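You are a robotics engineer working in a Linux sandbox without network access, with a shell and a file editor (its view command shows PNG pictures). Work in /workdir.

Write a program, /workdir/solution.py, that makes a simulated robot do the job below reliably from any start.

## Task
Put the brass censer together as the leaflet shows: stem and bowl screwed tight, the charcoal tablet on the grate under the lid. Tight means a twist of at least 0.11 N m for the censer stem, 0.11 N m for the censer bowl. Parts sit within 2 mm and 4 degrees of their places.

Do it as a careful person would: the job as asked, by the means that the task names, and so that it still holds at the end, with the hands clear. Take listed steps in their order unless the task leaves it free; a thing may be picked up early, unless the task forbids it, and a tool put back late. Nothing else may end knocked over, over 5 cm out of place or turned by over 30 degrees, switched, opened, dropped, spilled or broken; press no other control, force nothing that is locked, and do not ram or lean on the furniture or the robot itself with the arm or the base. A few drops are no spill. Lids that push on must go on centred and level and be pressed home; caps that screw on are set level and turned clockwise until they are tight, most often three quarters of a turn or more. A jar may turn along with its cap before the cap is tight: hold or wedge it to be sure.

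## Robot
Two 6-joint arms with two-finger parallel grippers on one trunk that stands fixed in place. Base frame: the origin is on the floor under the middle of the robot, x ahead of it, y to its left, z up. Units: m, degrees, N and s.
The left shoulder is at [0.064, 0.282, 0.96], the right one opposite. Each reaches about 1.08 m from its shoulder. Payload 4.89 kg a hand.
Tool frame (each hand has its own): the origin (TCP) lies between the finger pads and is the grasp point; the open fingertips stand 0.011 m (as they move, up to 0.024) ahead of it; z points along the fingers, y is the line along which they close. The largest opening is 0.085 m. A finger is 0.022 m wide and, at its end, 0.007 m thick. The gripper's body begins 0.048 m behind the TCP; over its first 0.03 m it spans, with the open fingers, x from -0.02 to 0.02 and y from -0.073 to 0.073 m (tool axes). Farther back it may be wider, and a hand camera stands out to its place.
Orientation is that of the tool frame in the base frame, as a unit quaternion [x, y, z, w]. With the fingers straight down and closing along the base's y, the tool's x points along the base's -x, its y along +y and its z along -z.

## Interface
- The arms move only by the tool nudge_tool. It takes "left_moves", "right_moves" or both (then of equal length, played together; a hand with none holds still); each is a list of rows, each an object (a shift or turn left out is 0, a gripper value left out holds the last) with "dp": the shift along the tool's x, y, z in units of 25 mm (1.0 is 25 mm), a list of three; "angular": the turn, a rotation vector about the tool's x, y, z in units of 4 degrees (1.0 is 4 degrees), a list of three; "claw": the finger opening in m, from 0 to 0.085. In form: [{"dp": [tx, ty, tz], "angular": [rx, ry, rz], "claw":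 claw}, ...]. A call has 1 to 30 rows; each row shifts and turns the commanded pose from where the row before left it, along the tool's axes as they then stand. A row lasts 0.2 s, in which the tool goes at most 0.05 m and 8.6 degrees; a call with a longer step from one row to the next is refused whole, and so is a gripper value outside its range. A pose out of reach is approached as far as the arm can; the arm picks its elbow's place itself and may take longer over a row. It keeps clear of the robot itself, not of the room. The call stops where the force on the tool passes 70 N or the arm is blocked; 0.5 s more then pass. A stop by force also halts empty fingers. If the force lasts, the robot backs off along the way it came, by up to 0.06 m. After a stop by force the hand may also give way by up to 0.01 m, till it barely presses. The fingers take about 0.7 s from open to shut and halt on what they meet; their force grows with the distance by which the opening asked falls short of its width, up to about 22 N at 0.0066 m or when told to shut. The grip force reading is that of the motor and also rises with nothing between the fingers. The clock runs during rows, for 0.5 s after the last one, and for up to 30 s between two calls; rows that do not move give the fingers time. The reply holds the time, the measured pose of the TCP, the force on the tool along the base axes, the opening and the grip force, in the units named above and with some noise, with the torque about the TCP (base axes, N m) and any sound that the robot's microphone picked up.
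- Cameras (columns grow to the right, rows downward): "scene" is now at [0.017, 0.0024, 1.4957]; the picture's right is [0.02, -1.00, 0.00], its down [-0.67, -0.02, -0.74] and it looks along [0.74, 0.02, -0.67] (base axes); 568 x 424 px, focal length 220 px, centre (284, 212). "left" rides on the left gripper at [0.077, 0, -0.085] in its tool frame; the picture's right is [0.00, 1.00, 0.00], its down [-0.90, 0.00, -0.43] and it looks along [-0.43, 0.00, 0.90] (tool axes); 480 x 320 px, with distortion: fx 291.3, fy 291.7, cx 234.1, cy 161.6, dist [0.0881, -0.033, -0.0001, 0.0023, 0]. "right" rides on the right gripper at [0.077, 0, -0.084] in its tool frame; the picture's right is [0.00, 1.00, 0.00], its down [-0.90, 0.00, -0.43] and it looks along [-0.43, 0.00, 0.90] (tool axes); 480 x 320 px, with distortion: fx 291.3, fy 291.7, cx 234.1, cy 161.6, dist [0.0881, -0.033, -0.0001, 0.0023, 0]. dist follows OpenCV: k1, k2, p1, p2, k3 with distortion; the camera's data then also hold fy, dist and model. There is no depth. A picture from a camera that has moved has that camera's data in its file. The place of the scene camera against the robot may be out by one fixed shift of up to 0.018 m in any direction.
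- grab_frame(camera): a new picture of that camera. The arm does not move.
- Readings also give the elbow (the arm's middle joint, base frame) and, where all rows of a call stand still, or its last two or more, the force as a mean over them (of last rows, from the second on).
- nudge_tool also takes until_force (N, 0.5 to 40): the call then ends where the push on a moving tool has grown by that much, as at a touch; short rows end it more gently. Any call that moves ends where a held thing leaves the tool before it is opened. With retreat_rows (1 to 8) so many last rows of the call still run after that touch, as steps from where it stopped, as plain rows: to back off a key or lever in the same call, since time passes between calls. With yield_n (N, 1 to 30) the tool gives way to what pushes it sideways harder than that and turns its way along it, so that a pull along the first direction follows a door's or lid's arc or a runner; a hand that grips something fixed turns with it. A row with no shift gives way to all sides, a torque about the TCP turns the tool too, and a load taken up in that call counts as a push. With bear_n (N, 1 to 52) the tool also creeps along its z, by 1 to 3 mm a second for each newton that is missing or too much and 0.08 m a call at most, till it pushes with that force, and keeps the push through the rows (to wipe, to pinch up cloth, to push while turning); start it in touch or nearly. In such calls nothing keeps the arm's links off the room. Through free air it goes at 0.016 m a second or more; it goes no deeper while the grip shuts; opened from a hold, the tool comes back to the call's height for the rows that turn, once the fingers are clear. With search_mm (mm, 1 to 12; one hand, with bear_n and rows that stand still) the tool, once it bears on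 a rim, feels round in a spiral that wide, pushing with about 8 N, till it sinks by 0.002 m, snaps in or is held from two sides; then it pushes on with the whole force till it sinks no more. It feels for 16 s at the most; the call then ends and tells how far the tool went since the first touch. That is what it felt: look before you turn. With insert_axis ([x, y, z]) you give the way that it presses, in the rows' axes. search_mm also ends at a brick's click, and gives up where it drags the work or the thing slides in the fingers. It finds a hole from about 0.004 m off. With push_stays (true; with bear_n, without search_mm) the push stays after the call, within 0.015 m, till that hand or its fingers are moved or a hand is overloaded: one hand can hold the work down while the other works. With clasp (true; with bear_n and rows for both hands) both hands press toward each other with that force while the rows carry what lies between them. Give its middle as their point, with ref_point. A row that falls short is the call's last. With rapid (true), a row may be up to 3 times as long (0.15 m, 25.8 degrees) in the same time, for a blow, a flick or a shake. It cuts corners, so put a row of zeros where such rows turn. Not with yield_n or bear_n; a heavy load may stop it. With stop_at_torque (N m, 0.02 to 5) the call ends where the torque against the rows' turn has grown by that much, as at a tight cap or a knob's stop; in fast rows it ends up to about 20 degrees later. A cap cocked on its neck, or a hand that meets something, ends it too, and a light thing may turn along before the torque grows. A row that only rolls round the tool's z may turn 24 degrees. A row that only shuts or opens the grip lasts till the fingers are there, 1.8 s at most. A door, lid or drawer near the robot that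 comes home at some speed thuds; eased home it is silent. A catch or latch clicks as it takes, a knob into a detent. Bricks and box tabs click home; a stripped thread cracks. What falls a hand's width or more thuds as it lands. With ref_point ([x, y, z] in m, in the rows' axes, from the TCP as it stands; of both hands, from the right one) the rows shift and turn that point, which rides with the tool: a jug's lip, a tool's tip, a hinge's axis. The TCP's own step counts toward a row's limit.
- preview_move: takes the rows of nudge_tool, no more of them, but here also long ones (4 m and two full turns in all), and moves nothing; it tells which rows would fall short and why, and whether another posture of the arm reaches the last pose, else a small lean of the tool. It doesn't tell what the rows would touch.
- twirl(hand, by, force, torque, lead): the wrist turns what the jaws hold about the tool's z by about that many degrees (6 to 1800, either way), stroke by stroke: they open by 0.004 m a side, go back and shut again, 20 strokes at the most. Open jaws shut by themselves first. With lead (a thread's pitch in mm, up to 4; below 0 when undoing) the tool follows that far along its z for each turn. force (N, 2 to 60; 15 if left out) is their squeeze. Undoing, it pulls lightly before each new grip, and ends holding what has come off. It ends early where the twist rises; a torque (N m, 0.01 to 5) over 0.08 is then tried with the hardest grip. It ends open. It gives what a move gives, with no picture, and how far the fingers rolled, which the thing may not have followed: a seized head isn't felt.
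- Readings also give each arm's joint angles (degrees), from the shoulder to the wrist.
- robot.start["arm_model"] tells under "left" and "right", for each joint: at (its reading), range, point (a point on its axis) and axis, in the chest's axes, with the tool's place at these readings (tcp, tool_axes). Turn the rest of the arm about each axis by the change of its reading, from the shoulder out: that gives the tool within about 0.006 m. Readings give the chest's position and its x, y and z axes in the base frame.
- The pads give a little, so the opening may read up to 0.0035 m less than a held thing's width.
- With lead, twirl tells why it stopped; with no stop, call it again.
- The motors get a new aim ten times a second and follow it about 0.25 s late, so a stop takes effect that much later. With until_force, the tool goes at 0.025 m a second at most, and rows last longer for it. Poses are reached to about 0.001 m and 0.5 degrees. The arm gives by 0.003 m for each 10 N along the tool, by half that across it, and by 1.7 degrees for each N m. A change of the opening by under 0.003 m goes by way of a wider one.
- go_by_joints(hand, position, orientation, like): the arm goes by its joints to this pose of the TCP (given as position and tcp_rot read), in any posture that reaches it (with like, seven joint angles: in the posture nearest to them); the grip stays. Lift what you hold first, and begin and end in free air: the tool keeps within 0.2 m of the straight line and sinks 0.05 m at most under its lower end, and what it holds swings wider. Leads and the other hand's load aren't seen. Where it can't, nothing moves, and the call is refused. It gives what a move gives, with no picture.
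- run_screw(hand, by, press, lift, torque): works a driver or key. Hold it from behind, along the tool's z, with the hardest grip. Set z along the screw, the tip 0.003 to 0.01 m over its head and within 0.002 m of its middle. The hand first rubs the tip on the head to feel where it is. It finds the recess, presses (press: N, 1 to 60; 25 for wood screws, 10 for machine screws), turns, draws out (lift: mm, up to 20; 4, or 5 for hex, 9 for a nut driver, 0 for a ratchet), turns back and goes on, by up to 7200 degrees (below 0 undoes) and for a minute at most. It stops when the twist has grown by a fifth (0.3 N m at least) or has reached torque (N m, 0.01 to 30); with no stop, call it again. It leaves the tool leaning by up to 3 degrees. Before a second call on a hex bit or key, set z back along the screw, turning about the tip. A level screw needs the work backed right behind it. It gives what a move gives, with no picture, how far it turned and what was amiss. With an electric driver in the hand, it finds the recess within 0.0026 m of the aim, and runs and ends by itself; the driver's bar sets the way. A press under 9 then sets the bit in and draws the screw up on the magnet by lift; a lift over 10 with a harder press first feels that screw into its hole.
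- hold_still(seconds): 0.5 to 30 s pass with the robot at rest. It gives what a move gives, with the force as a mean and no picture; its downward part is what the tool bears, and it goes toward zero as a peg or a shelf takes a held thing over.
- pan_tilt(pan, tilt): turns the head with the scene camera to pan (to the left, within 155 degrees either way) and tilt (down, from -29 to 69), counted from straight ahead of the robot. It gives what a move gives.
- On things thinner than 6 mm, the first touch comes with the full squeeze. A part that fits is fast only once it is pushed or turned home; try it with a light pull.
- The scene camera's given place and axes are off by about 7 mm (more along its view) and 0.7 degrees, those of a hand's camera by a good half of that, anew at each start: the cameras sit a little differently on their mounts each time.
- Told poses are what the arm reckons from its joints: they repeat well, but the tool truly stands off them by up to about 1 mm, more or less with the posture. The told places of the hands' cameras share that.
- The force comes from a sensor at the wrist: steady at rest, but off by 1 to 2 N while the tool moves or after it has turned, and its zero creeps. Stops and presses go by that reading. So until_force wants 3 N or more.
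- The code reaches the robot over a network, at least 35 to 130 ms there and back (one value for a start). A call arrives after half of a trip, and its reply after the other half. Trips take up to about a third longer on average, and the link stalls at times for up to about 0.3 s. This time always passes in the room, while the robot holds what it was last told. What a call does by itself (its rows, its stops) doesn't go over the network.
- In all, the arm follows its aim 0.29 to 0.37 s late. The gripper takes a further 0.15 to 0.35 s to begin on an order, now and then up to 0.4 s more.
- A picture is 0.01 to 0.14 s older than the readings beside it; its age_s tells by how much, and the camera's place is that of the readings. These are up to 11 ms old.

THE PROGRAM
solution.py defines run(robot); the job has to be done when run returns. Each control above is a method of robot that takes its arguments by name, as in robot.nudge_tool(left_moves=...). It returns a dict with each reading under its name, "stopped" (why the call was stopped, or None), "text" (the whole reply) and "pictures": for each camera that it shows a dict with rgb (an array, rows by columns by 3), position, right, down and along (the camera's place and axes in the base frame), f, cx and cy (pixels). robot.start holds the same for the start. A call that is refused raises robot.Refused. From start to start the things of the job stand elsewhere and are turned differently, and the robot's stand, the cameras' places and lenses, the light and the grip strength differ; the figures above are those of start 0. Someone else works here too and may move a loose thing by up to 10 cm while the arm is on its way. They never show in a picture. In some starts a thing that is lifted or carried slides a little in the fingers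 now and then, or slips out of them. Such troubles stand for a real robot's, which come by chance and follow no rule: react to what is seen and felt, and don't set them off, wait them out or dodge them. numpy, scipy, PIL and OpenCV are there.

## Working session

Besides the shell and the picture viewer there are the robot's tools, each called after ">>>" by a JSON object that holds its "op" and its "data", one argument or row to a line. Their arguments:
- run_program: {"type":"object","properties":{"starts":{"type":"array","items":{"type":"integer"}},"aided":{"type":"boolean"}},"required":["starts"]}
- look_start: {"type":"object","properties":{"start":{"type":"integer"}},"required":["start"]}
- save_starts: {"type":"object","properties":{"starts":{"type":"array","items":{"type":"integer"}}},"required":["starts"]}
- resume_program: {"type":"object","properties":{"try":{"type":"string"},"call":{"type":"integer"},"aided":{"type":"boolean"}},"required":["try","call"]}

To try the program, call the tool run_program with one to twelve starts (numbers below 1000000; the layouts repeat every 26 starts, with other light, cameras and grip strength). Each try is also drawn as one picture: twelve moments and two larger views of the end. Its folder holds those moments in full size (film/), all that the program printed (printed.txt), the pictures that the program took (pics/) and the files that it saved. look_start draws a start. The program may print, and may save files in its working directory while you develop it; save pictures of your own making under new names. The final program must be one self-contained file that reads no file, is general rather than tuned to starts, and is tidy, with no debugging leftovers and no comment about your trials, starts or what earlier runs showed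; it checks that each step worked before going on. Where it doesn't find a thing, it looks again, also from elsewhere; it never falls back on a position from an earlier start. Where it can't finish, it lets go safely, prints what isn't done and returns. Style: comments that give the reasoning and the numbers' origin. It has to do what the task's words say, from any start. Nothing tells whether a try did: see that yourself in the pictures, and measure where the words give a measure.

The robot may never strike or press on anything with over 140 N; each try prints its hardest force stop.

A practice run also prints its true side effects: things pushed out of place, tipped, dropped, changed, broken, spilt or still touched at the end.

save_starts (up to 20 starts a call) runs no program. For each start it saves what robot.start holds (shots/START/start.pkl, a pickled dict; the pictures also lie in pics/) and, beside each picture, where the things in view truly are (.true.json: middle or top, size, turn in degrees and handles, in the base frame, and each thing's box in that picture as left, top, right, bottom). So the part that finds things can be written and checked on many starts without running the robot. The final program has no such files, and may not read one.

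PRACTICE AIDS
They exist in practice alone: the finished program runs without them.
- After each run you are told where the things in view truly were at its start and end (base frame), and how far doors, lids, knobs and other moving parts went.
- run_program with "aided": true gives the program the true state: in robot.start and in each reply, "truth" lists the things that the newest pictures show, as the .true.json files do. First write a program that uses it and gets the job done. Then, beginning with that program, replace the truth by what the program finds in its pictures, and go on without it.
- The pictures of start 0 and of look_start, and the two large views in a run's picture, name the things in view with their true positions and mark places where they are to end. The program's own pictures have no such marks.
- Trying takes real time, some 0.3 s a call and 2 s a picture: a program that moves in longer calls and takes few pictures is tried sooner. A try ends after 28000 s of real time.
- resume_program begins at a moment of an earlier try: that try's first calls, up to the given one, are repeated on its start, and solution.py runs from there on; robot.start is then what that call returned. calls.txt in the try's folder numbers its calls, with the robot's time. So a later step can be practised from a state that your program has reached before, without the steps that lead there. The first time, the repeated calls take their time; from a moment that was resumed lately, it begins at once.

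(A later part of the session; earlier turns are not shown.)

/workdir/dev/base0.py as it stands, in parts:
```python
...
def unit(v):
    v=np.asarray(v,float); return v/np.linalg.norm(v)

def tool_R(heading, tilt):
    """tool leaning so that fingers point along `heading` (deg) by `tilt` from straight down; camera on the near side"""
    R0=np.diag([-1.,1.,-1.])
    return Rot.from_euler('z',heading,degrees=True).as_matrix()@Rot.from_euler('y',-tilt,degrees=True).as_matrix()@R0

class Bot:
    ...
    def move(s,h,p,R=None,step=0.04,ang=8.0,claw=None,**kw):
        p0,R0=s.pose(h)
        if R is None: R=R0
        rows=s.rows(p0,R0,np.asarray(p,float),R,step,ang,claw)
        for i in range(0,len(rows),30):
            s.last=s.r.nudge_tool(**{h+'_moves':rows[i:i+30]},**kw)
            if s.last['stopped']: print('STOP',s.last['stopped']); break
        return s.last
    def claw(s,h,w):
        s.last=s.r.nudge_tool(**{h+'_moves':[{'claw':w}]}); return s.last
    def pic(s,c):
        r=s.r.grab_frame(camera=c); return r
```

>>> {"op": "run_program", "data": {
  "starts": [0],
  "aided": true
}}

```text
start 0: the program ran to its end; ended at 7 s after 9 calls; force stops 0; side effects: none; picture: runs/004_start0/film.png
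truly, at the start (base frame, m): censer foot middle [0.91, 0.095, 0.752], turned 167.0 degrees; censer grate middle [0.793, 0.017, 0.75], turned 28.0 degrees; charcoal tablet middle [0.884, -0.119, 0.747], turned 178.0 degrees; pierced lid middle [0.8, 0.18, 0.767], turned -53.0 degrees; censer stem middle [0.727, -0.123, 0.761], turned 67.0 degrees; censer bowl middle [1.002, 0.046, 0.758], turned -97.0 degrees; long tape strip middle [0.805, 0.555, 0.827], its own corners [[0.806, 0.571, 0.845], [0.79, 0.562, 0.845], [0.803, 0.54, 0.809], [0.819, 0.549, 0.809]], 69% lying open; tape holder middle [0.836, 0.501, 0.791], turned -150.0 degrees
truly, at the end (base frame, m): censer grate middle [0.793, 0.017, 0.75], turned 28.0 degrees; charcoal tablet middle [0.884, -0.119, 0.747], turned 178.0 degrees; pierced lid middle [0.8, 0.18, 0.767], turned -53.0 degrees; censer stem middle [0.727, -0.123, 0.761], turned 67.0 degrees; censer bowl middle [1.002, 0.046, 0.758], turned -97.0 degrees; censer leaflet middle [1.191, 0.053, 0.873], turned -91.0 degrees
g: 0.0852
right_grasp_force: 0.0
right_joint angles: [3.9, -5.0, 0.0, 105.0, 100.0, 90.0, 3.9]
right_elbow: [0.022, -0.4159, 1.3829]
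left joints allow a turn about the tool's z of: [190.0, -160.0]
chest position: [0.0001, -0.0002, 0.9601]
chest axes: [[1.0, -0.0001, 0.0], [0.0001, 1.0, 0.0001], [0.0, -0.0001, 1.0]]
head pan, tilt: [1.3, 42.1] dict_keys(['stopped', 'text', 'clock', 'left_position', 'left_tcp_rot', 'left_wrist_force', 'left_wrist_torque', 'left_opening', 'left_grasp_force', 'left_joint angles', 'left_elbow', 'right_position', 'right_tcp_rot', 'right_wrist_force', 'right_wrist_torque', 'right_opening', 'right_grasp_force', 'right_joint angles', 'right_elbow', "left joints allow a turn about the tool's z of", 'chest position', 'chest axes', 'head pan, tilt', 'truth', 'pictures']) []
taken dict_keys(['stopped', 'text', 'taken', 'truth', 'pictures'])
clock: 3.8
left_position: [0.9202, 0.0498, 0.8999]
left_tcp_rot: [0.003, 0.875, 0.001, 0.485]
left_wrist_force: [-1.7, -2.6, -2.2]
left_wrist_torque: [0.18, -0.42, 0.19]
left_opening: 0.0852
left_grasp_force: 0.0
left_joint angles: [19.2, 59.8, 0.0, 66.0, 182.3, 106.3, 10.2]
left_elbow: [0.404, 0.2921, 1.1741]
right_position: [0.499, -0.2562, 1.0736]
right_tcp_rot: [0.001, 1.0, 0.001, 0.0]
right_wrist_force: [-0.1, -0.3, 0.1]
right_wrist_torque: [0.04, -0.01, 0.0]
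right_opening: 0.0852
right_grasp_force: 0.1
right_joint angles: [3.9, -5.0, 0.0, 105.0, 100.0, 89.9, 3.9]
right_elbow: [0.022, -0.4159, 1.3829]
left joints allow a turn about the tool's z of: [180.0, -160.0]
chest position: [0.0001, -0.0001, 0.9601]
chest axes: [[1.0, 0.0, 0.0], [0.0, 1.0, 0.0], [0.0, 0.0, 1.0]]
head pan, tilt: [1.3, 42.1]
clock: 7.0
left_position: [0.9795, -0.02, 0.8898]
left_tcp_rot: [0.075, 0.871, -0.042, 0.485]
left_wrist_force: [-1.5, -2.1, -2.5]
left_wrist_torque: [0.1, -0.44, 0.18]
left_opening: 0.0852
left_grasp_force: 0.1
left_joint angles: [20.1, 71.3, 0.0, 43.4, 172.5, 98.6, 5.4]
left_elbow: [0.4359, 0.275, 1.096]
right_position: [0.4989, -0.2562, 1.0736]
right_tcp_rot: [0.001, 1.0, 0.001, 0.0]
right_wrist_force: [0.1, -0.2, 0.1]
right_wrist_torque: [0.04, 0.04, 0.0]
right_opening: 0.0852
right_grasp_force: 0.1
right_joint angles: [3.8, -5.0, 0.0, 105.0, 100.0, 89.9, 3.9]
right_elbow: [0.0219, -0.416, 1.3831]
left joints allow a turn about the tool's z of: [180.0, -170.0]
chest position: [0.0001, -0.0001, 0.9601]
chest axes: [[1.0, -0.0001, 0.0], [0.0001, 1.0, 0.0], [0.0, 0.0, 1.0]]
head pan, tilt: [1.3, 42.1]
```

```bash
cd /workdir; ls -R runs/004_start0; cat runs/004_start0/calls.txt
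```

```text
runs/004_start0:
calls.txt
film
film.png
pics
printed.txt
solution.py

runs/004_start0/film:
00_0s.png
01_0s.png
02_5s.png
03_5s.png
04_5s.png
05_5s.png
06_7s.png
07_7s.png
08_7s.png
09_7s.png
10_7s.png
11_7s.png

runs/004_start0/pics:
000_left.json
000_left.png
000_right.json
000_right.png
000_scene.json
000_scene.png
002_left.json
002_left.png
004_left.json
004_left.png
007_left.json
007_left.png
009_left.json
009_left.png
010_scene.json
010_scene.png
1 2.1 s nudge_tool
2 2.2 s grab_frame
3 3.8 s nudge_tool
4 3.9 s grab_frame
5 5.3 s nudge_tool
6 5.3 s grab_frame
7 7.0 s nudge_tool
8 7.1 s grab_frame
9 7.2 s grab_frame
```

View /workdir/runs/004_start0/film.png

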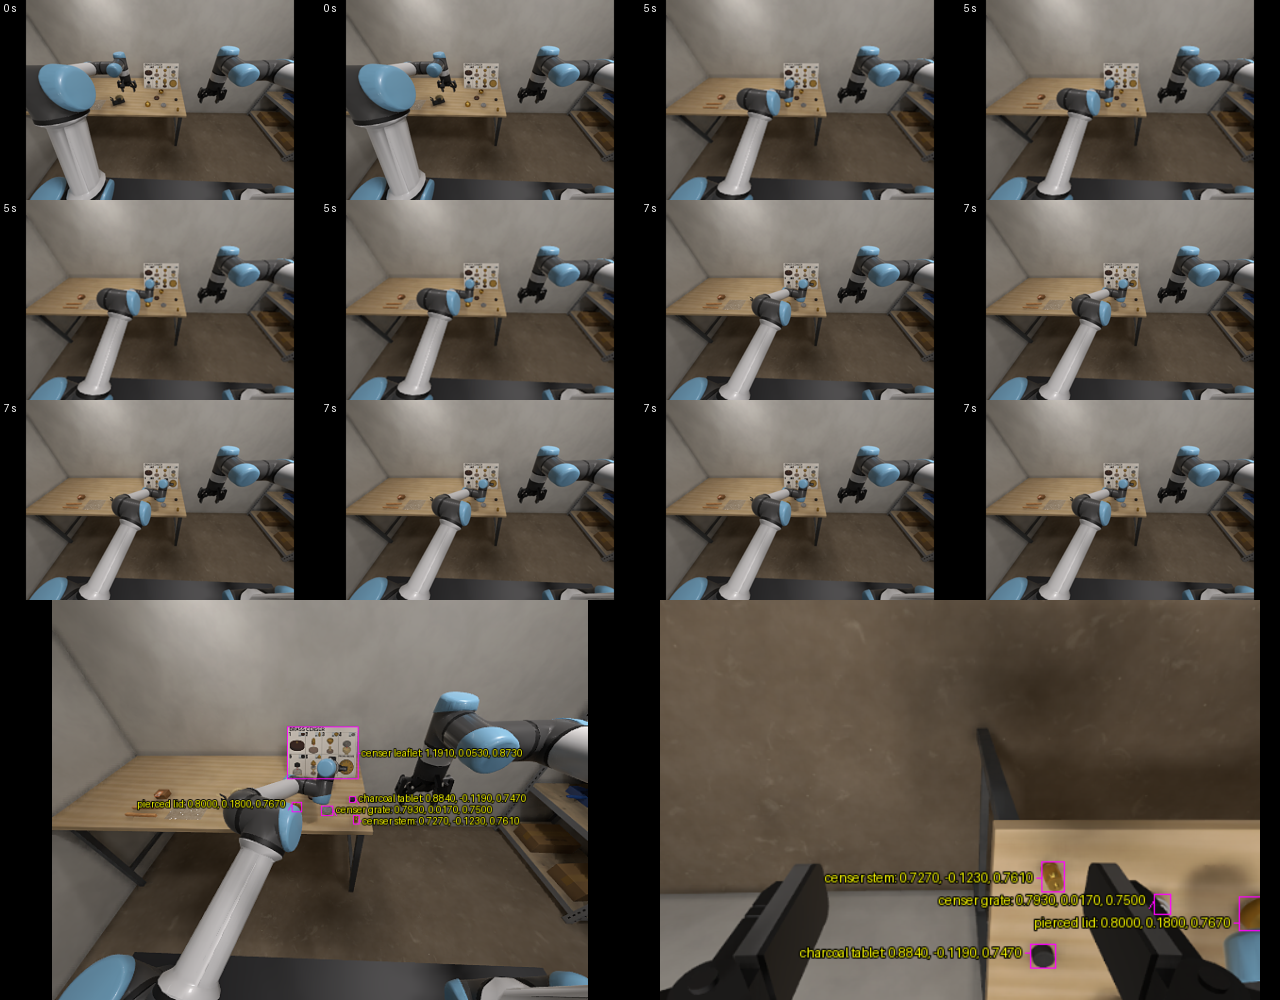

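```bash
cd /workdir; cat > dev/mont.py <<'EOF'
import sys,cv2,numpy as np
# usage: mont.py out cols scale rot files...
out,cols,scale,rot=sys.argv[1],int(sys.argv[2]),float(sys.argv[3]),int(sys.argv[4])
ims=[]
for f in sys.argv[5:]:
    im=cv2.imread(f)
    if rot: im=im[::-1,::-1].copy()
    im=cv2.resize(im,None,fx=scale,fy=scale,interpolation=cv2.INTER_CUBIC if scale>1 else cv2.INTER_AREA)
    cv2.putText(im,'/'.join(f.split('/')[-3:]).replace('pics/',''),(3,12),0,0.4,(0,255,0),1)
    ims.append(im)
H=max(i.shape[0] for i in ims);W=max(i.shape[1] for i in ims)
rows=(len(ims)+cols-1)//cols
M=np.zeros((rows*H,cols*W,3),np.uint8)
for k,i in enumerate(ims): M[k//cols*H:k//cols*H+i.shape[0],k%cols*W:k%cols*W+i.shape[1]]=i
cv2.imwrite(out,M)
EOF
python3 dev/mont.py pics/m.png 2 2 1 runs/004_start0/pics/00[2479]_left.png
```

```text
(no output)
```

View /workdir/pics/m.png

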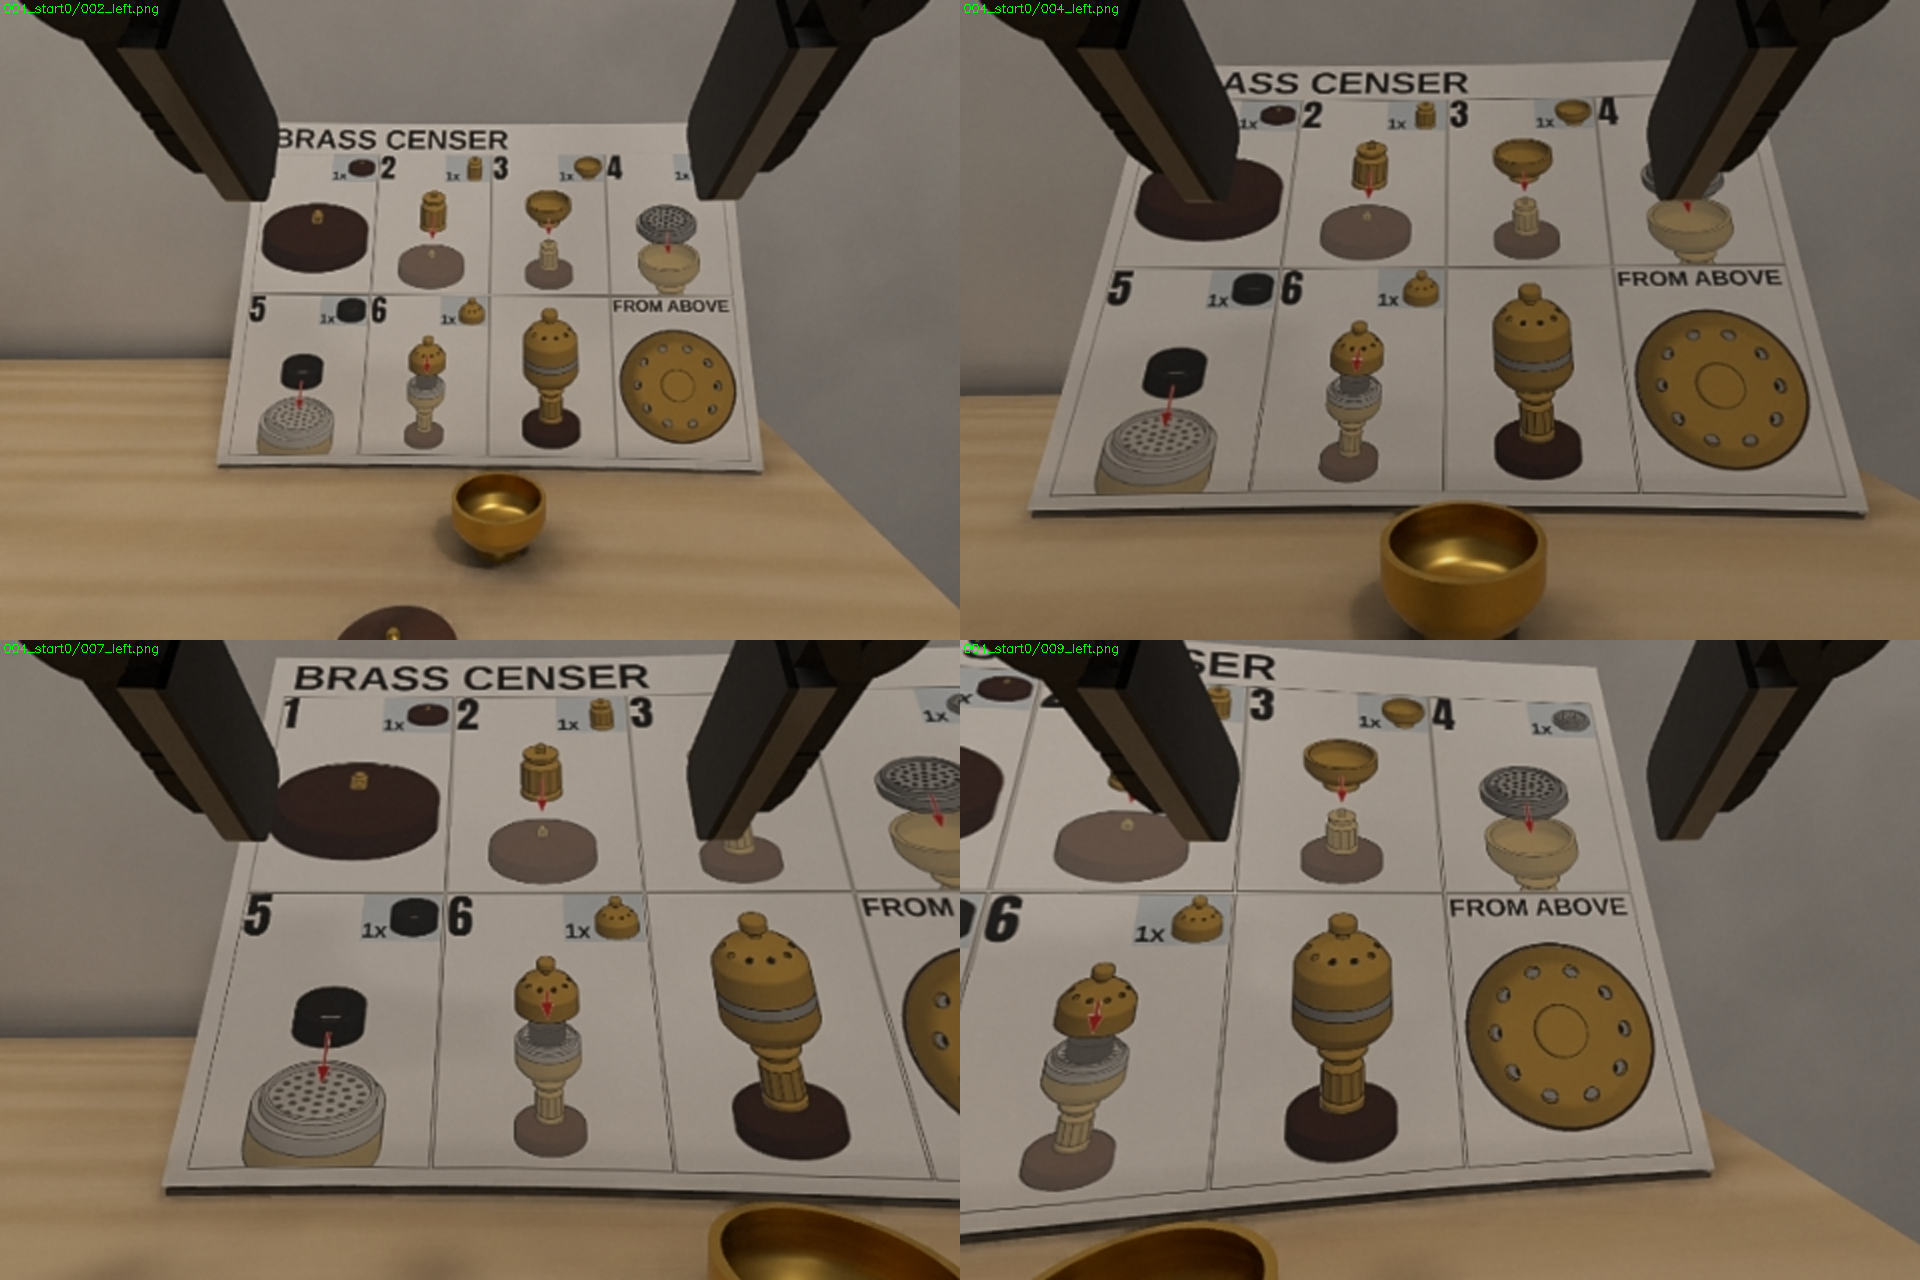

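```bash
cd /workdir; head -c 2500 runs/004_start0/printed.txt; cat > dev/kin.py <<'EOF'
def ik(hand,p,R):
    sg=1 if hand=='left' else -1
    base=np.array([0.06,0.42*sg,0.96]); z=R[:,2]
    W=np.asarray(p)-0.2418*z-base
    r=np.hypot(*W[:2]); h=np.arctan2(W[1],W[0])+sg*np.arcsin(0.127/r)
    n=np.array([-np.sin(h),np.cos(h),0]); f=np.array([np.cos(h),np.sin(h),0])
    a=unit(np.cross(z,n)); P=W-0.1*a
    u,v=P@f,P[2]; d2=u*u+v*v
    c=(d2-0.425**2-0.392**2)/(2*0.425*0.392)
    if abs(c)>1: return None
    q3=np.arccos(c); q1=np.arctan2(u,v)-np.arctan2(0.392*np.sin(q3),0.425+0.392*c)
    q4=q1+q3+np.arctan2(a[2],a@f)
    q5=np.arccos(-sg*z@n)
    q6=-sg*np.arctan2(np.cross(-a,R[:,0])@z,-a@R[:,0])
    return np.degrees([-sg*h,q1,0,q3,q4,q5,q6])
EOF
cat dev/base0.py dev/kin.py > /tmp/t.py; cat >> /tmp/t.py <<'EOF'
print(ik('left',[0.9202, 0.0498, 0.8999],Rot.from_quat([0.003, 0.875, 0.001, 0.485]).as_matrix()))
print(ik('right',[0.54, -0.1495, 0.9951],tool_R(0,0)))
for t in (30,64,90): print(ik('right',[0.7, -0.1, 1.0],tool_R(60,t)))
EOF
python3 /tmp/t.py
```

```text
dict_keys(['stopped', 'text', 'clock', 'left_position', 'left_tcp_rot', 'left_wrist_force', 'left_wrist_torque', 'left_opening', 'left_grasp_force', 'left_joint angles', 'left_elbow', 'right_position', 'right_tcp_rot', 'right_wrist_force', 'right_wrist_torque', 'right_opening', 'right_grasp_force', 'right_joint angles', 'right_elbow', 'chest position', 'chest axes', 'head pan, tilt', 'truth', 'pictures', 'arm_model'])
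[{'name': 'censer foot', 'centre': [0.91, 0.095, 0.752], 'size': [0.06, 0.06, 0.025], 'yaw': 167.0, 'tilt': 0, 'foot_top_z': [0.74, 0.765]}, {'name': 'censer grate', 'centre': [0.793, 0.017, 0.75], 'size': [0.058, 0.058, 0.02], 'yaw': 28.0, 'tilt': 0, 'foot_top_z': [0.74, 0.76]}, {'name': 'charcoal tablet', 'centre': [0.884, -0.119, 0.747], 'size': [0.033, 0.033, 0.015], 'yaw': 178.0, 'tilt': 0, 'foot_top_z': [0.74, 0.755]}, {'name': 'pierced lid', 'centre': [0.8, 0.18, 0.767], 'size': [0.059, 0.059, 0.055], 'yaw': -53.0, 'tilt': 0, 'foot_top_z': [0.74, 0.795]}, {'name': 'censer stem', 'centre': [0.727, -0.123, 0.761], 'size': [0.024, 0.024, 0.042], 'yaw': 67.0, 'tilt': 0, 'foot_top_z': [0.74, 0.782]}, {'name': 'censer bowl', 'centre': [1.002, 0.046, 0.758], 'size': [0.059, 0.059, 0.036], 'yaw': -97.0, 'tilt': 0, 'foot_top_z': [0.74, 0.776]}, {'name': 'long tape strip', 'centre': [0.805, 0.555, 0.827], 'corners': [[0.819, 0.549, 0.809], [0.806, 0.571, 0.845], [0.79, 0.562, 0.845], [0.803, 0.54, 0.809]], 'top_z': 0.845, 'own_corners': [[0.806, 0.571, 0.845], [0.79, 0.562, 0.845], [0.803, 0.54, 0.809], [0.819, 0.549, 0.809]], 'lies_open': 0.69}, {'name': 'tape holder', 'centre': [0.836, 0.501, 0.791], 'size': [0.065, 0.127, 0.102], 'yaw': -150.0, 'tilt': 0, 'foot_top_z': [0.74, 0.842]}]
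clock: 2.1
left_position: [0.7999, 0.0497, 0.9806]
left_tcp_rot: [-0.003, 0.907, 0.0, 0.421]
left_wrist_force: [-1.5, -2.6, -1.9]
left_wrist_torque: [0.23, -0.35, 0.19]
left_opening: 0.0852
left_grasp_force: 0.0
left_joint angles: [22.1, 38.9, 0.0, 86.5, 173.1, 106.8, 15.0]
left_elbow: [0.305, 0.3131, 1.2912]
right_position: [0.4989, -0.2564, 1.0735]
right_tcp_rot: [0.001, 1.0, 0.0, 0.0]
right_wrist_force: [-0.1, -0.2, 0.1]
right_wrist_torque: [0.03, -0.02, 0.0]
right_opening: 0.0852
right_grasp_force: 0.0
right_joint angles: [3.9, -5.0, 0.0, 105.0, 100.0, 90.0, 3.9]
right_elbow: [0.022, -0.4159, 1.3829]
left joints allow a turn about the tool's z of: [190.0, -160.0]
chest position: [0.0001, -0.0002, 0.9601]
chest axes: [[1.0, -0.0001, 0.0], [0.0001, 1.0, 0.0001[ 19.73257204  59.90248369   0.          65.7361463  182.07100276
 106.57251745  10.40319617]
[ 16.07646105   9.59229225   0.         101.67058929 111.26288154
  90.          16.07646105]
[  8.52554266  22.33127124   0.          94.60252823 136.71291144
  66.97297403 -47.40670909]
[  0.51574694  29.21658795   0.         110.05309893 185.42306725
  39.25822966 -36.63962166]
[-1.81714252e+00  4.88244158e+01  0.00000000e+00  1.01270659e+02
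  2.40095075e+02  2.81828575e+01 -2.37438930e-14]
```

```bash
cd /workdir; sed -i 's/0.127/0.134/' dev/kin.py; cat > dev/e2.py <<'EOF'
def run(robot):
    b=Bot(robot)
    T={t['name']:t for t in robot.start['truth']}
    S=np.array([0.72,0.0,0.95])
    Rr=tool_R(50,90)@Rot.from_euler('z',150,degrees=True).as_matrix()
    pr=S-Rr@np.array([0.055,0,0.02])
    print(ik('right',pr,Rr))
    b.move('right',pr-Rr[:,2]*0.12,Rr)
    print(b.last['right_joint angles'])
    for n,gz,mid in [('censer stem',0.032,0.02),('censer bowl',0.038,0.018),('censer grate',0.022,0.01),('pierced lid',0.06,0.025),('censer foot',0.02,0.012),('charcoal tablet',0.025,0.008)]:
        x,y,_=T[n]['centre']
        R=tool_R(50,0)
        b.move('left',[x,y,0.83],R,claw=0.085)
        b.pic('left')
        b.move('left',[x,y,0.74+gz],R,step=0.015)
        b.pic('left')
        r=b.claw('left',0)
        print(n,'open',r['left_opening'],r['left_grasp_force'],r['left_wrist_force'],r['left_position'])
        b.move('left',[x,y,S[2]+gz-mid],R,step=0.02)
        r=b.move('left',S+[0,0,gz-mid],R,step=0.02)
        b.pic('left')
        b.move('right',pr,Rr)
        r=robot.hold_still(seconds=1); print(r['left_wrist_force'],r['left_opening'])
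        r=b.pic('right'); print([t for t in r['truth'] if t['name']==n])
        b.move('right',pr-Rr[:,2]*0.12,Rr)
        b.move('left',[x,y,S[2]+gz-mid],R,step=0.02)
        b.move('left',[x,y,0.74+gz],R,step=0.015)
        b.claw('left',0.085)
        b.move('left',[x,y,0.83],R)
        r=robot.hold_still(seconds=1); print('empty',r['left_wrist_force'])
EOF
cat dev/base0.py dev/kin.py dev/e2.py > solution.py
```

```text
(no output)
```

>>> {"op": "run_program", "data": {
  "starts": [17],
  "aided": true
}}

```text
start 17: the program ran to its end; ended at 153 s after 103 calls; force stops 2, the hardest at 80 N; side effects: none; picture: runs/005_start17/film.png
truly, at the start (base frame, m): censer foot middle [0.704, -0.098, 0.752], turned -164.0 degrees; censer grate middle [0.829, 0.142, 0.75], turned -126.0 degrees; charcoal tablet middle [0.732, 0.113, 0.747], turned 57.0 degrees; pierced lid middle [0.833, -0.026, 0.767], turned 27.0 degrees; censer stem middle [0.63, 0.106, 0.761], turned 134.0 degrees; censer bowl middle [0.746, 0.038, 0.758], turned 4.0 degrees; long tape strip middle [0.705, 0.555, 0.827], its own corners [[0.706, 0.571, 0.845], [0.69, 0.562, 0.845], [0.703, 0.54, 0.809], [0.719, 0.549, 0.809]], 69% lying open; tape holder middle [0.736, 0.501, 0.791], turned -150.0 degrees
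truly, at the end (base frame, m): censer foot middle [0.789, -0.131, 0.752], turned -167.0 degrees; censer grate middle [0.827, 0.141, 0.75], turned -126.0 degrees; charcoal tablet middle [0.733, 0.114, 0.747], turned 58.0 degrees; pierced lid middle [0.834, -0.024, 0.767], turned 27.0 degrees; censer stem middle [0.629, 0.105, 0.761], turned 134.0 degrees; censer bowl middle [0.745, 0.038, 0.758], turned 3.0 degrees; censer leaflet middle [1.036, 0.167, 0.873], turned -81.0 degrees; tape holder middle [0.736, 0.501, 0.791], turned -150.0 degrees
[  7.40514484  61.87242712   0.          94.08521211 245.95763923
  47.40514484 150.        ]
[-3.3, 57.5, 0.0, 112.2, 259.4, 36.5, 149.9]
censer stem open 0.0232 30.8 [-0.9, -2.1, 2.0] [0.6308, 0.1064, 0.7718]
[-0.7, -2.8, 1.2] 0.0232
[{'name': 'censer stem', 'centre': [0.719, -0.001, 0.95], 'size': [0.024, 0.024, 0.042], 'yaw': 134.0, 'tilt': 1, 'foot_top_z': [0.929, 0.972]}]
empty [-1.0, -2.6, 1.7]
censer bowl open 0.0583 31.1 [-1.2, -2.1, 2.3] [0.7459, 0.0379, 0.7786]
[-1.1, -1.6, 0.7] 0.0583
[{'name': 'censer bowl', 'centre': [0.721, 0.0, 0.95], 'size': [0.059, 0.059, 0.036], 'yaw': 4.0, 'tilt': 1, 'foot_top_z': [0.931, 0.968]}]
empty [-0.9, -2.8, 1.7]
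censer grate open 0.0577 30.6 [-0.6, -2.6, 2.1] [0.8291, 0.1425, 0.7624]
[-1.1, -1.9, 1.6] 0.0577
[{'name': 'censer grate', 'centre': [0.719, 0.0, 0.949], 'size': [0.058, 0.058, 0.02], 'yaw': -127.0, 'tilt': 1, 'foot_top_z': [0.939, 0.96]}]
empty [-0.7, -2.0, 1.6]
pierced lid open 0.0167 31.3 [-1.1, -2.0, 2.9] [0.832, -0.0263, 0.8008]
[-1.2, -2.2, 1.3] 0.0167
[{'name': 'pierced lid', 'centre': [0.72, 0.001, 0.952], 'size': [0.059, 0.059, 0.055], 'yaw': 27.0, 'tilt': 0, 'foot_top_z': [0.924, 0.979]}]
empty [-0.8, -2.2, 1.9]
censer foot open 0.0 24.8 [14.4, 23.7, 18.2] [0.7067, -0.1018, 0.7827]
STOP stopped in row 6 (right hand): the force on the tool passed its limit at 80 N (the readings are from after the stop) (hand on the other arm); the commanded pose is now the measured one
[-1.0, -2.5, 1.7] 0.0
[{'name': 'censer foot', 'centre': [0.789, -0.131, 0.752], 'size': [0.06, 0.06, 0.025], 'yaw': -167.0, 'tilt': 0, 'foot_top_z': [0.74, 0.765]}]
STOP stopped in row 14 (left hand): the force on the tool passed its limit at 80 N (the readings are from after the stop) (hand on the other arm); the commanded pose is now the measured one
empty [0.4, -1.5, 5.7]
charcoal tablet open 0.0329 31.1 [-0.8, -2.3, 1.9] [0.7321, 0.1126, 0.765]
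[-0.5, -1.7, 1.8] 0.0329
[{'name': 'charcoal tablet', 'centre': [0.721, -0.001, 0.949], 'size': [0.033, 0.033, 0.015], 'yaw': 58.0, 'tilt': 0, 'foot_top_z': [0.941, 0.956]}]
empty [-0.5, -1.9, 1.5]
```

```bash
cd /workdir; ls runs/005_start17/pics/*.png | xargs -n1 basename | tr '\n' ' '; python3 dev/mont.py pics/m.png 3 1.3 0 $(ls runs/005_start17/pics/*_right.png | tail -n +2); python3 dev/mont.py pics/m2.png 3 1 0 $(ls runs/005_start17/pics/*_left.png | tail -n +2)
```

```text
000_left.png 000_right.png 000_scene.png 004_left.png 006_left.png 011_left.png 015_right.png 025_left.png 027_left.png 032_left.png 035_right.png 045_left.png 048_left.png 053_left.png 056_right.png 067_left.png 069_left.png 074_left.png 077_right.png 088_left.png 090_left.png 095_left.png 098_right.png 108_left.png 110_left.png 115_left.png 119_right.png 
```

View /workdir/pics/m.png

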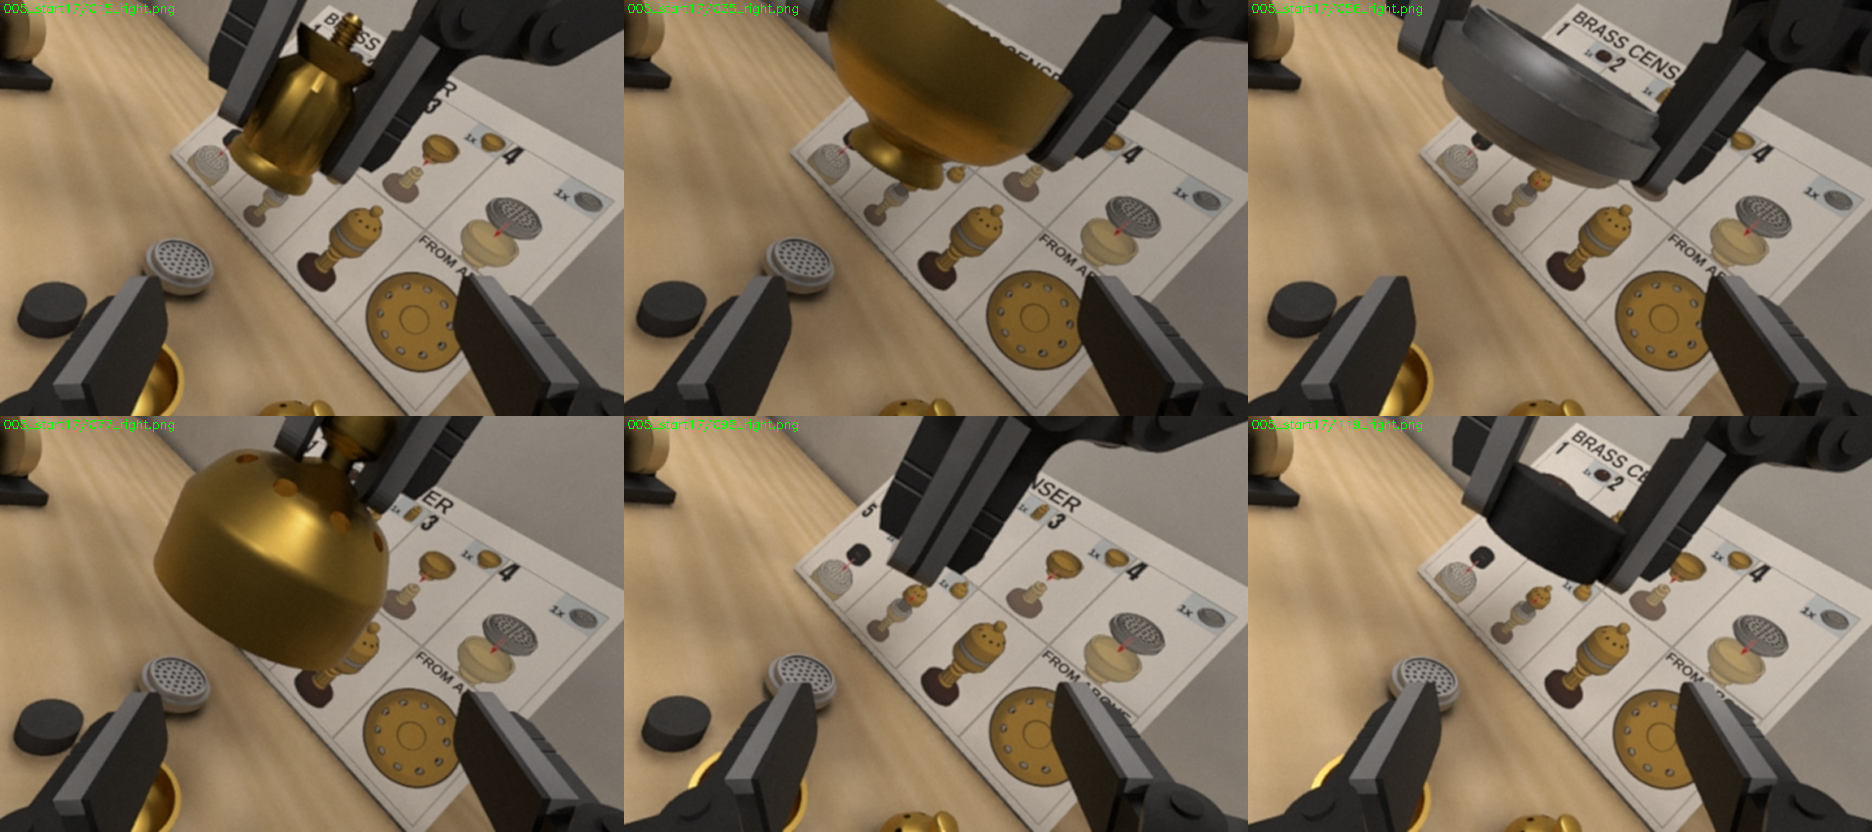

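View /workdir/pics/m2.png

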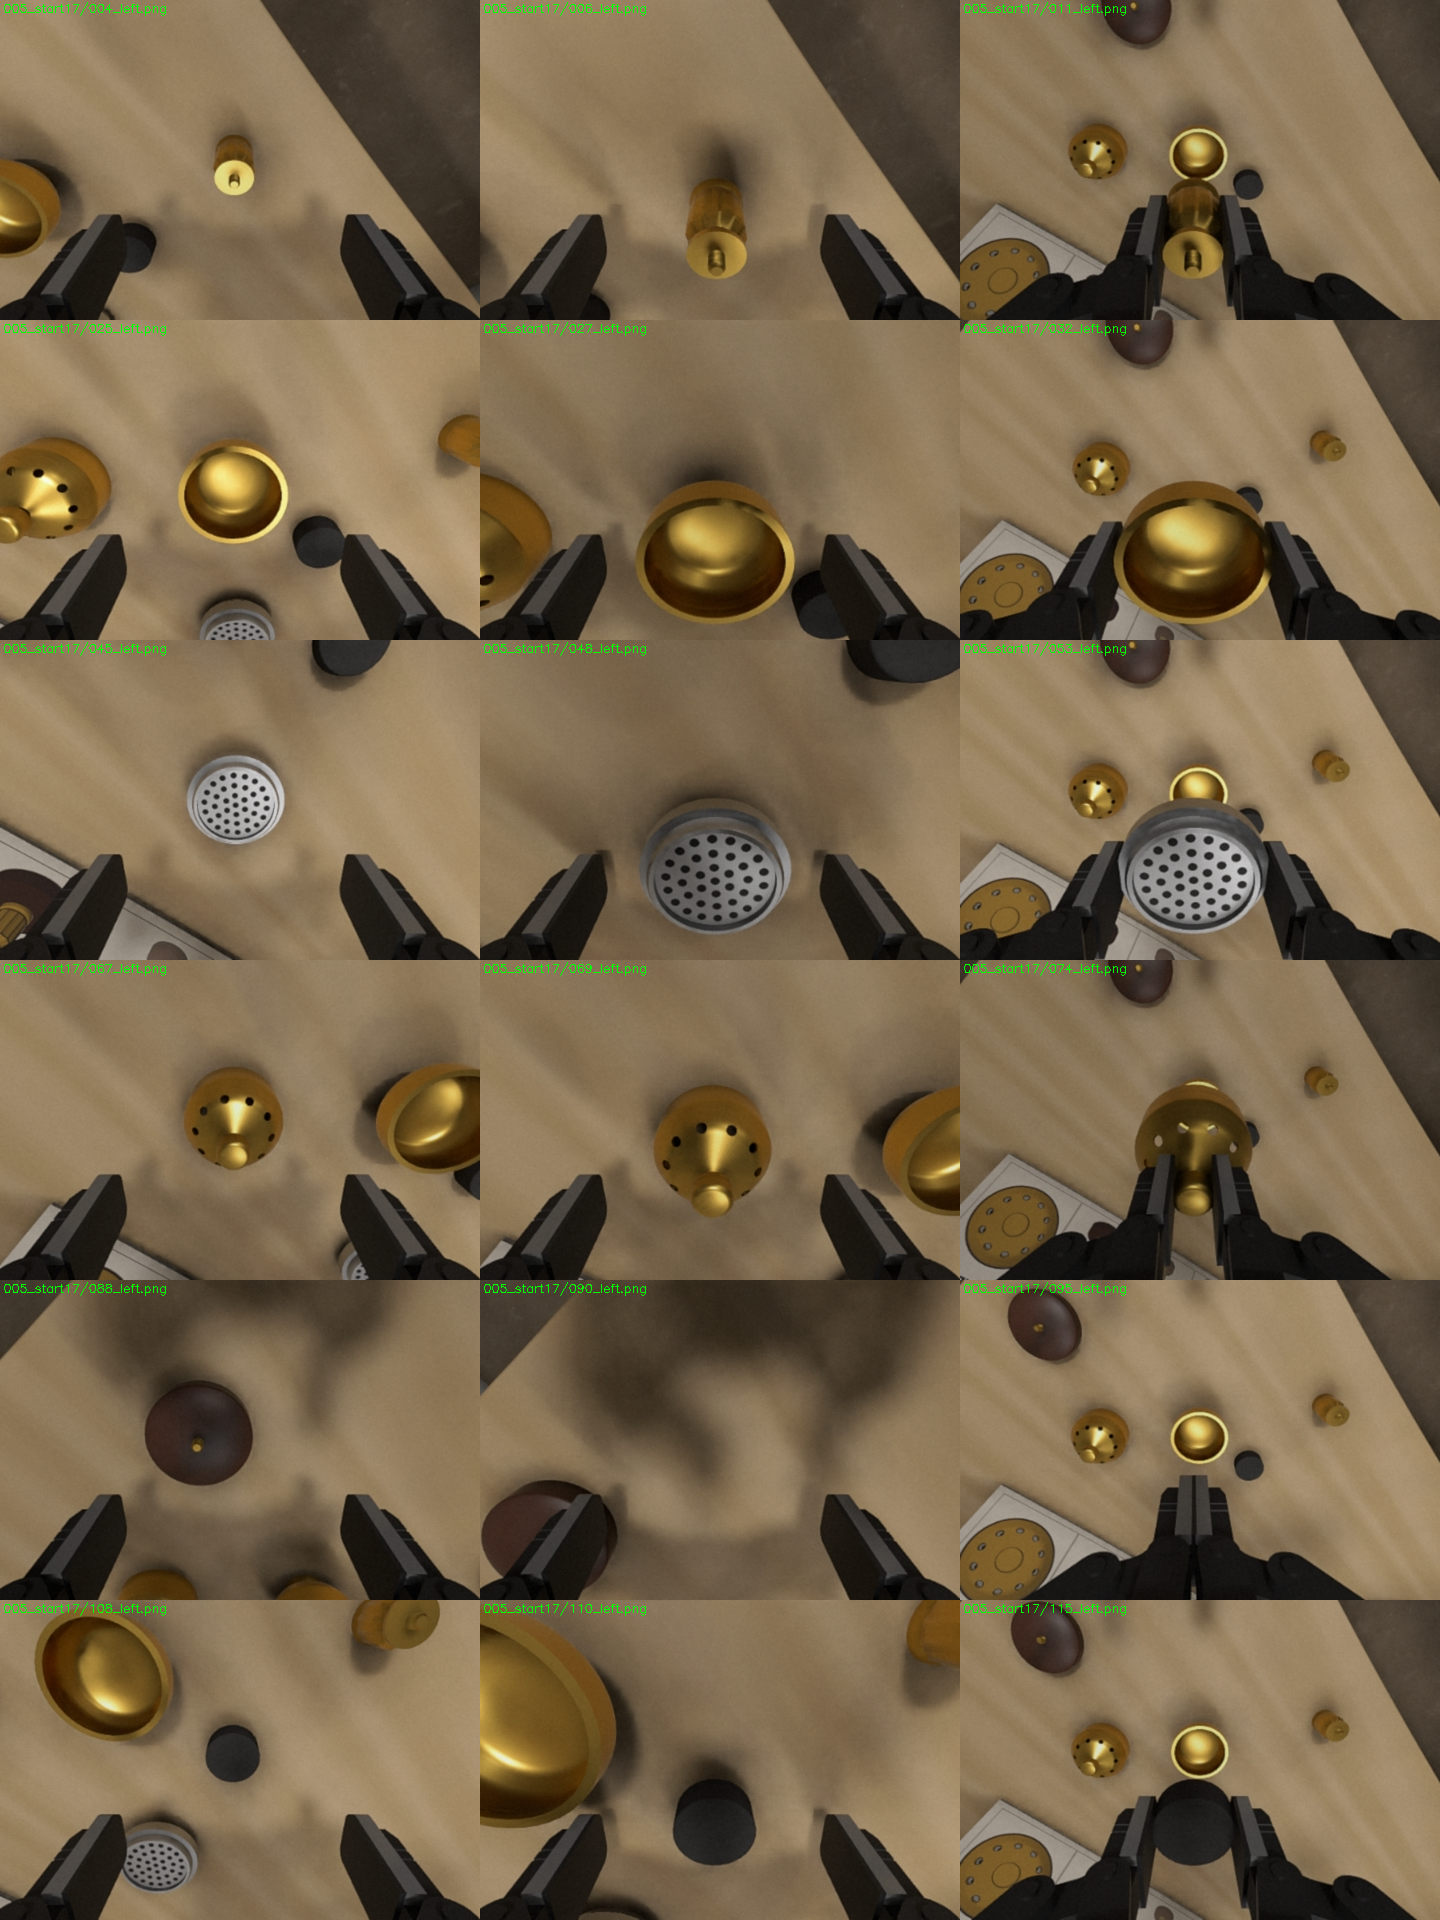

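```bash
cd /workdir; cat > dev/tools.py <<'EOF'
import numpy as np, cv2, json
def load(path):
    c=json.load(open(path.replace('.png','.json')))
    for k in ('position','right','down','along','dist'):
        if k in c: c[k]=np.array(c[k],float)
    c['rgb']=cv2.imread(path)[:,:,::-1].copy()
    return c
def proj(c,P):
    d=np.asarray(P,float)-c['position']
    z=d@c['along']; x=d@c['right']/z; y=d@c['down']/z
    if 'dist' in c:
        k1,k2,p1,p2,k3=c['dist']; r2=x*x+y*y; g=1+k1*r2+k2*r2**2+k3*r2**3
        x,y=x*g+2*p1*x*y+p2*(r2+2*x*x), y*g+p1*(r2+2*y*y)+2*p2*x*y
    return np.stack([c['f']*x+c['cx'],c.get('fy',c['f'])*y+c['cy']],-1)
def side(c,base,zr=(-8,60),xr=38,S=9,gamma=0.7):
    base=np.array(base,float); f=base-c['position']; f[2]=0; D=np.linalg.norm(f); f/=D; rt=np.array([f[1],-f[0],0])
    X,Z=np.meshgrid(np.arange(-xr*S,xr*S)/S,np.arange(zr[1]*S,zr[0]*S,-1)/S)
    P=base+X[...,None]*rt/1000+Z[...,None]*np.array([0,0,1.])/1000
    uv=proj(c,P).astype(np.float32)
    im=cv2.remap(c['rgb'][:,:,::-1].copy(),uv[...,0],uv[...,1],cv2.INTER_CUBIC)
    im=(255*(im/255.)**gamma).astype(np.uint8)
    for x in range(-35,36,5):
        for z in range(-5,zr[1],5): cv2.circle(im,((x+xr)*S,(zr[1]-z)*S),1,(0,255,0) if x and z else (0,0,255),-1)
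    for z in range(0,zr[1],10): cv2.putText(im,str(z),(0,(zr[1]-z)*S+4),0,0.4,(255,0,0))
    print('D',D,'cam z over base',c['position'][2]-base[2])
    return im
EOF
python3 -c "
import sys; sys.path.insert(0,'dev')
from tools import *
L=[('015',[.719,-.001,.9295]),('035',[.721,0,.932]),('056',[.719,0,.9395]),('077',[.72,.001,.924]),('119',[.721,-.001,.941])]
ims=[side(load(f'runs/005_start17/pics/{n}_right.png'),b) for n,b in L]; ims.append(ims[0]*0)
cv2.imwrite('pics/m.png',np.vstack([np.hstack(ims[:3]),np.hstack(ims[3:])]))
"
```

```text
D 0.10444256795004613 cam z over base 0.03959999999999997
D 0.10699369140281122 cam z over base 0.036599999999999966
D 0.10465333248396824 cam z over base 0.029100000000000015
D 0.10677911780868013 cam z over base 0.045499999999999985
D 0.10617254824105897 cam z over base 0.027800000000000047
```

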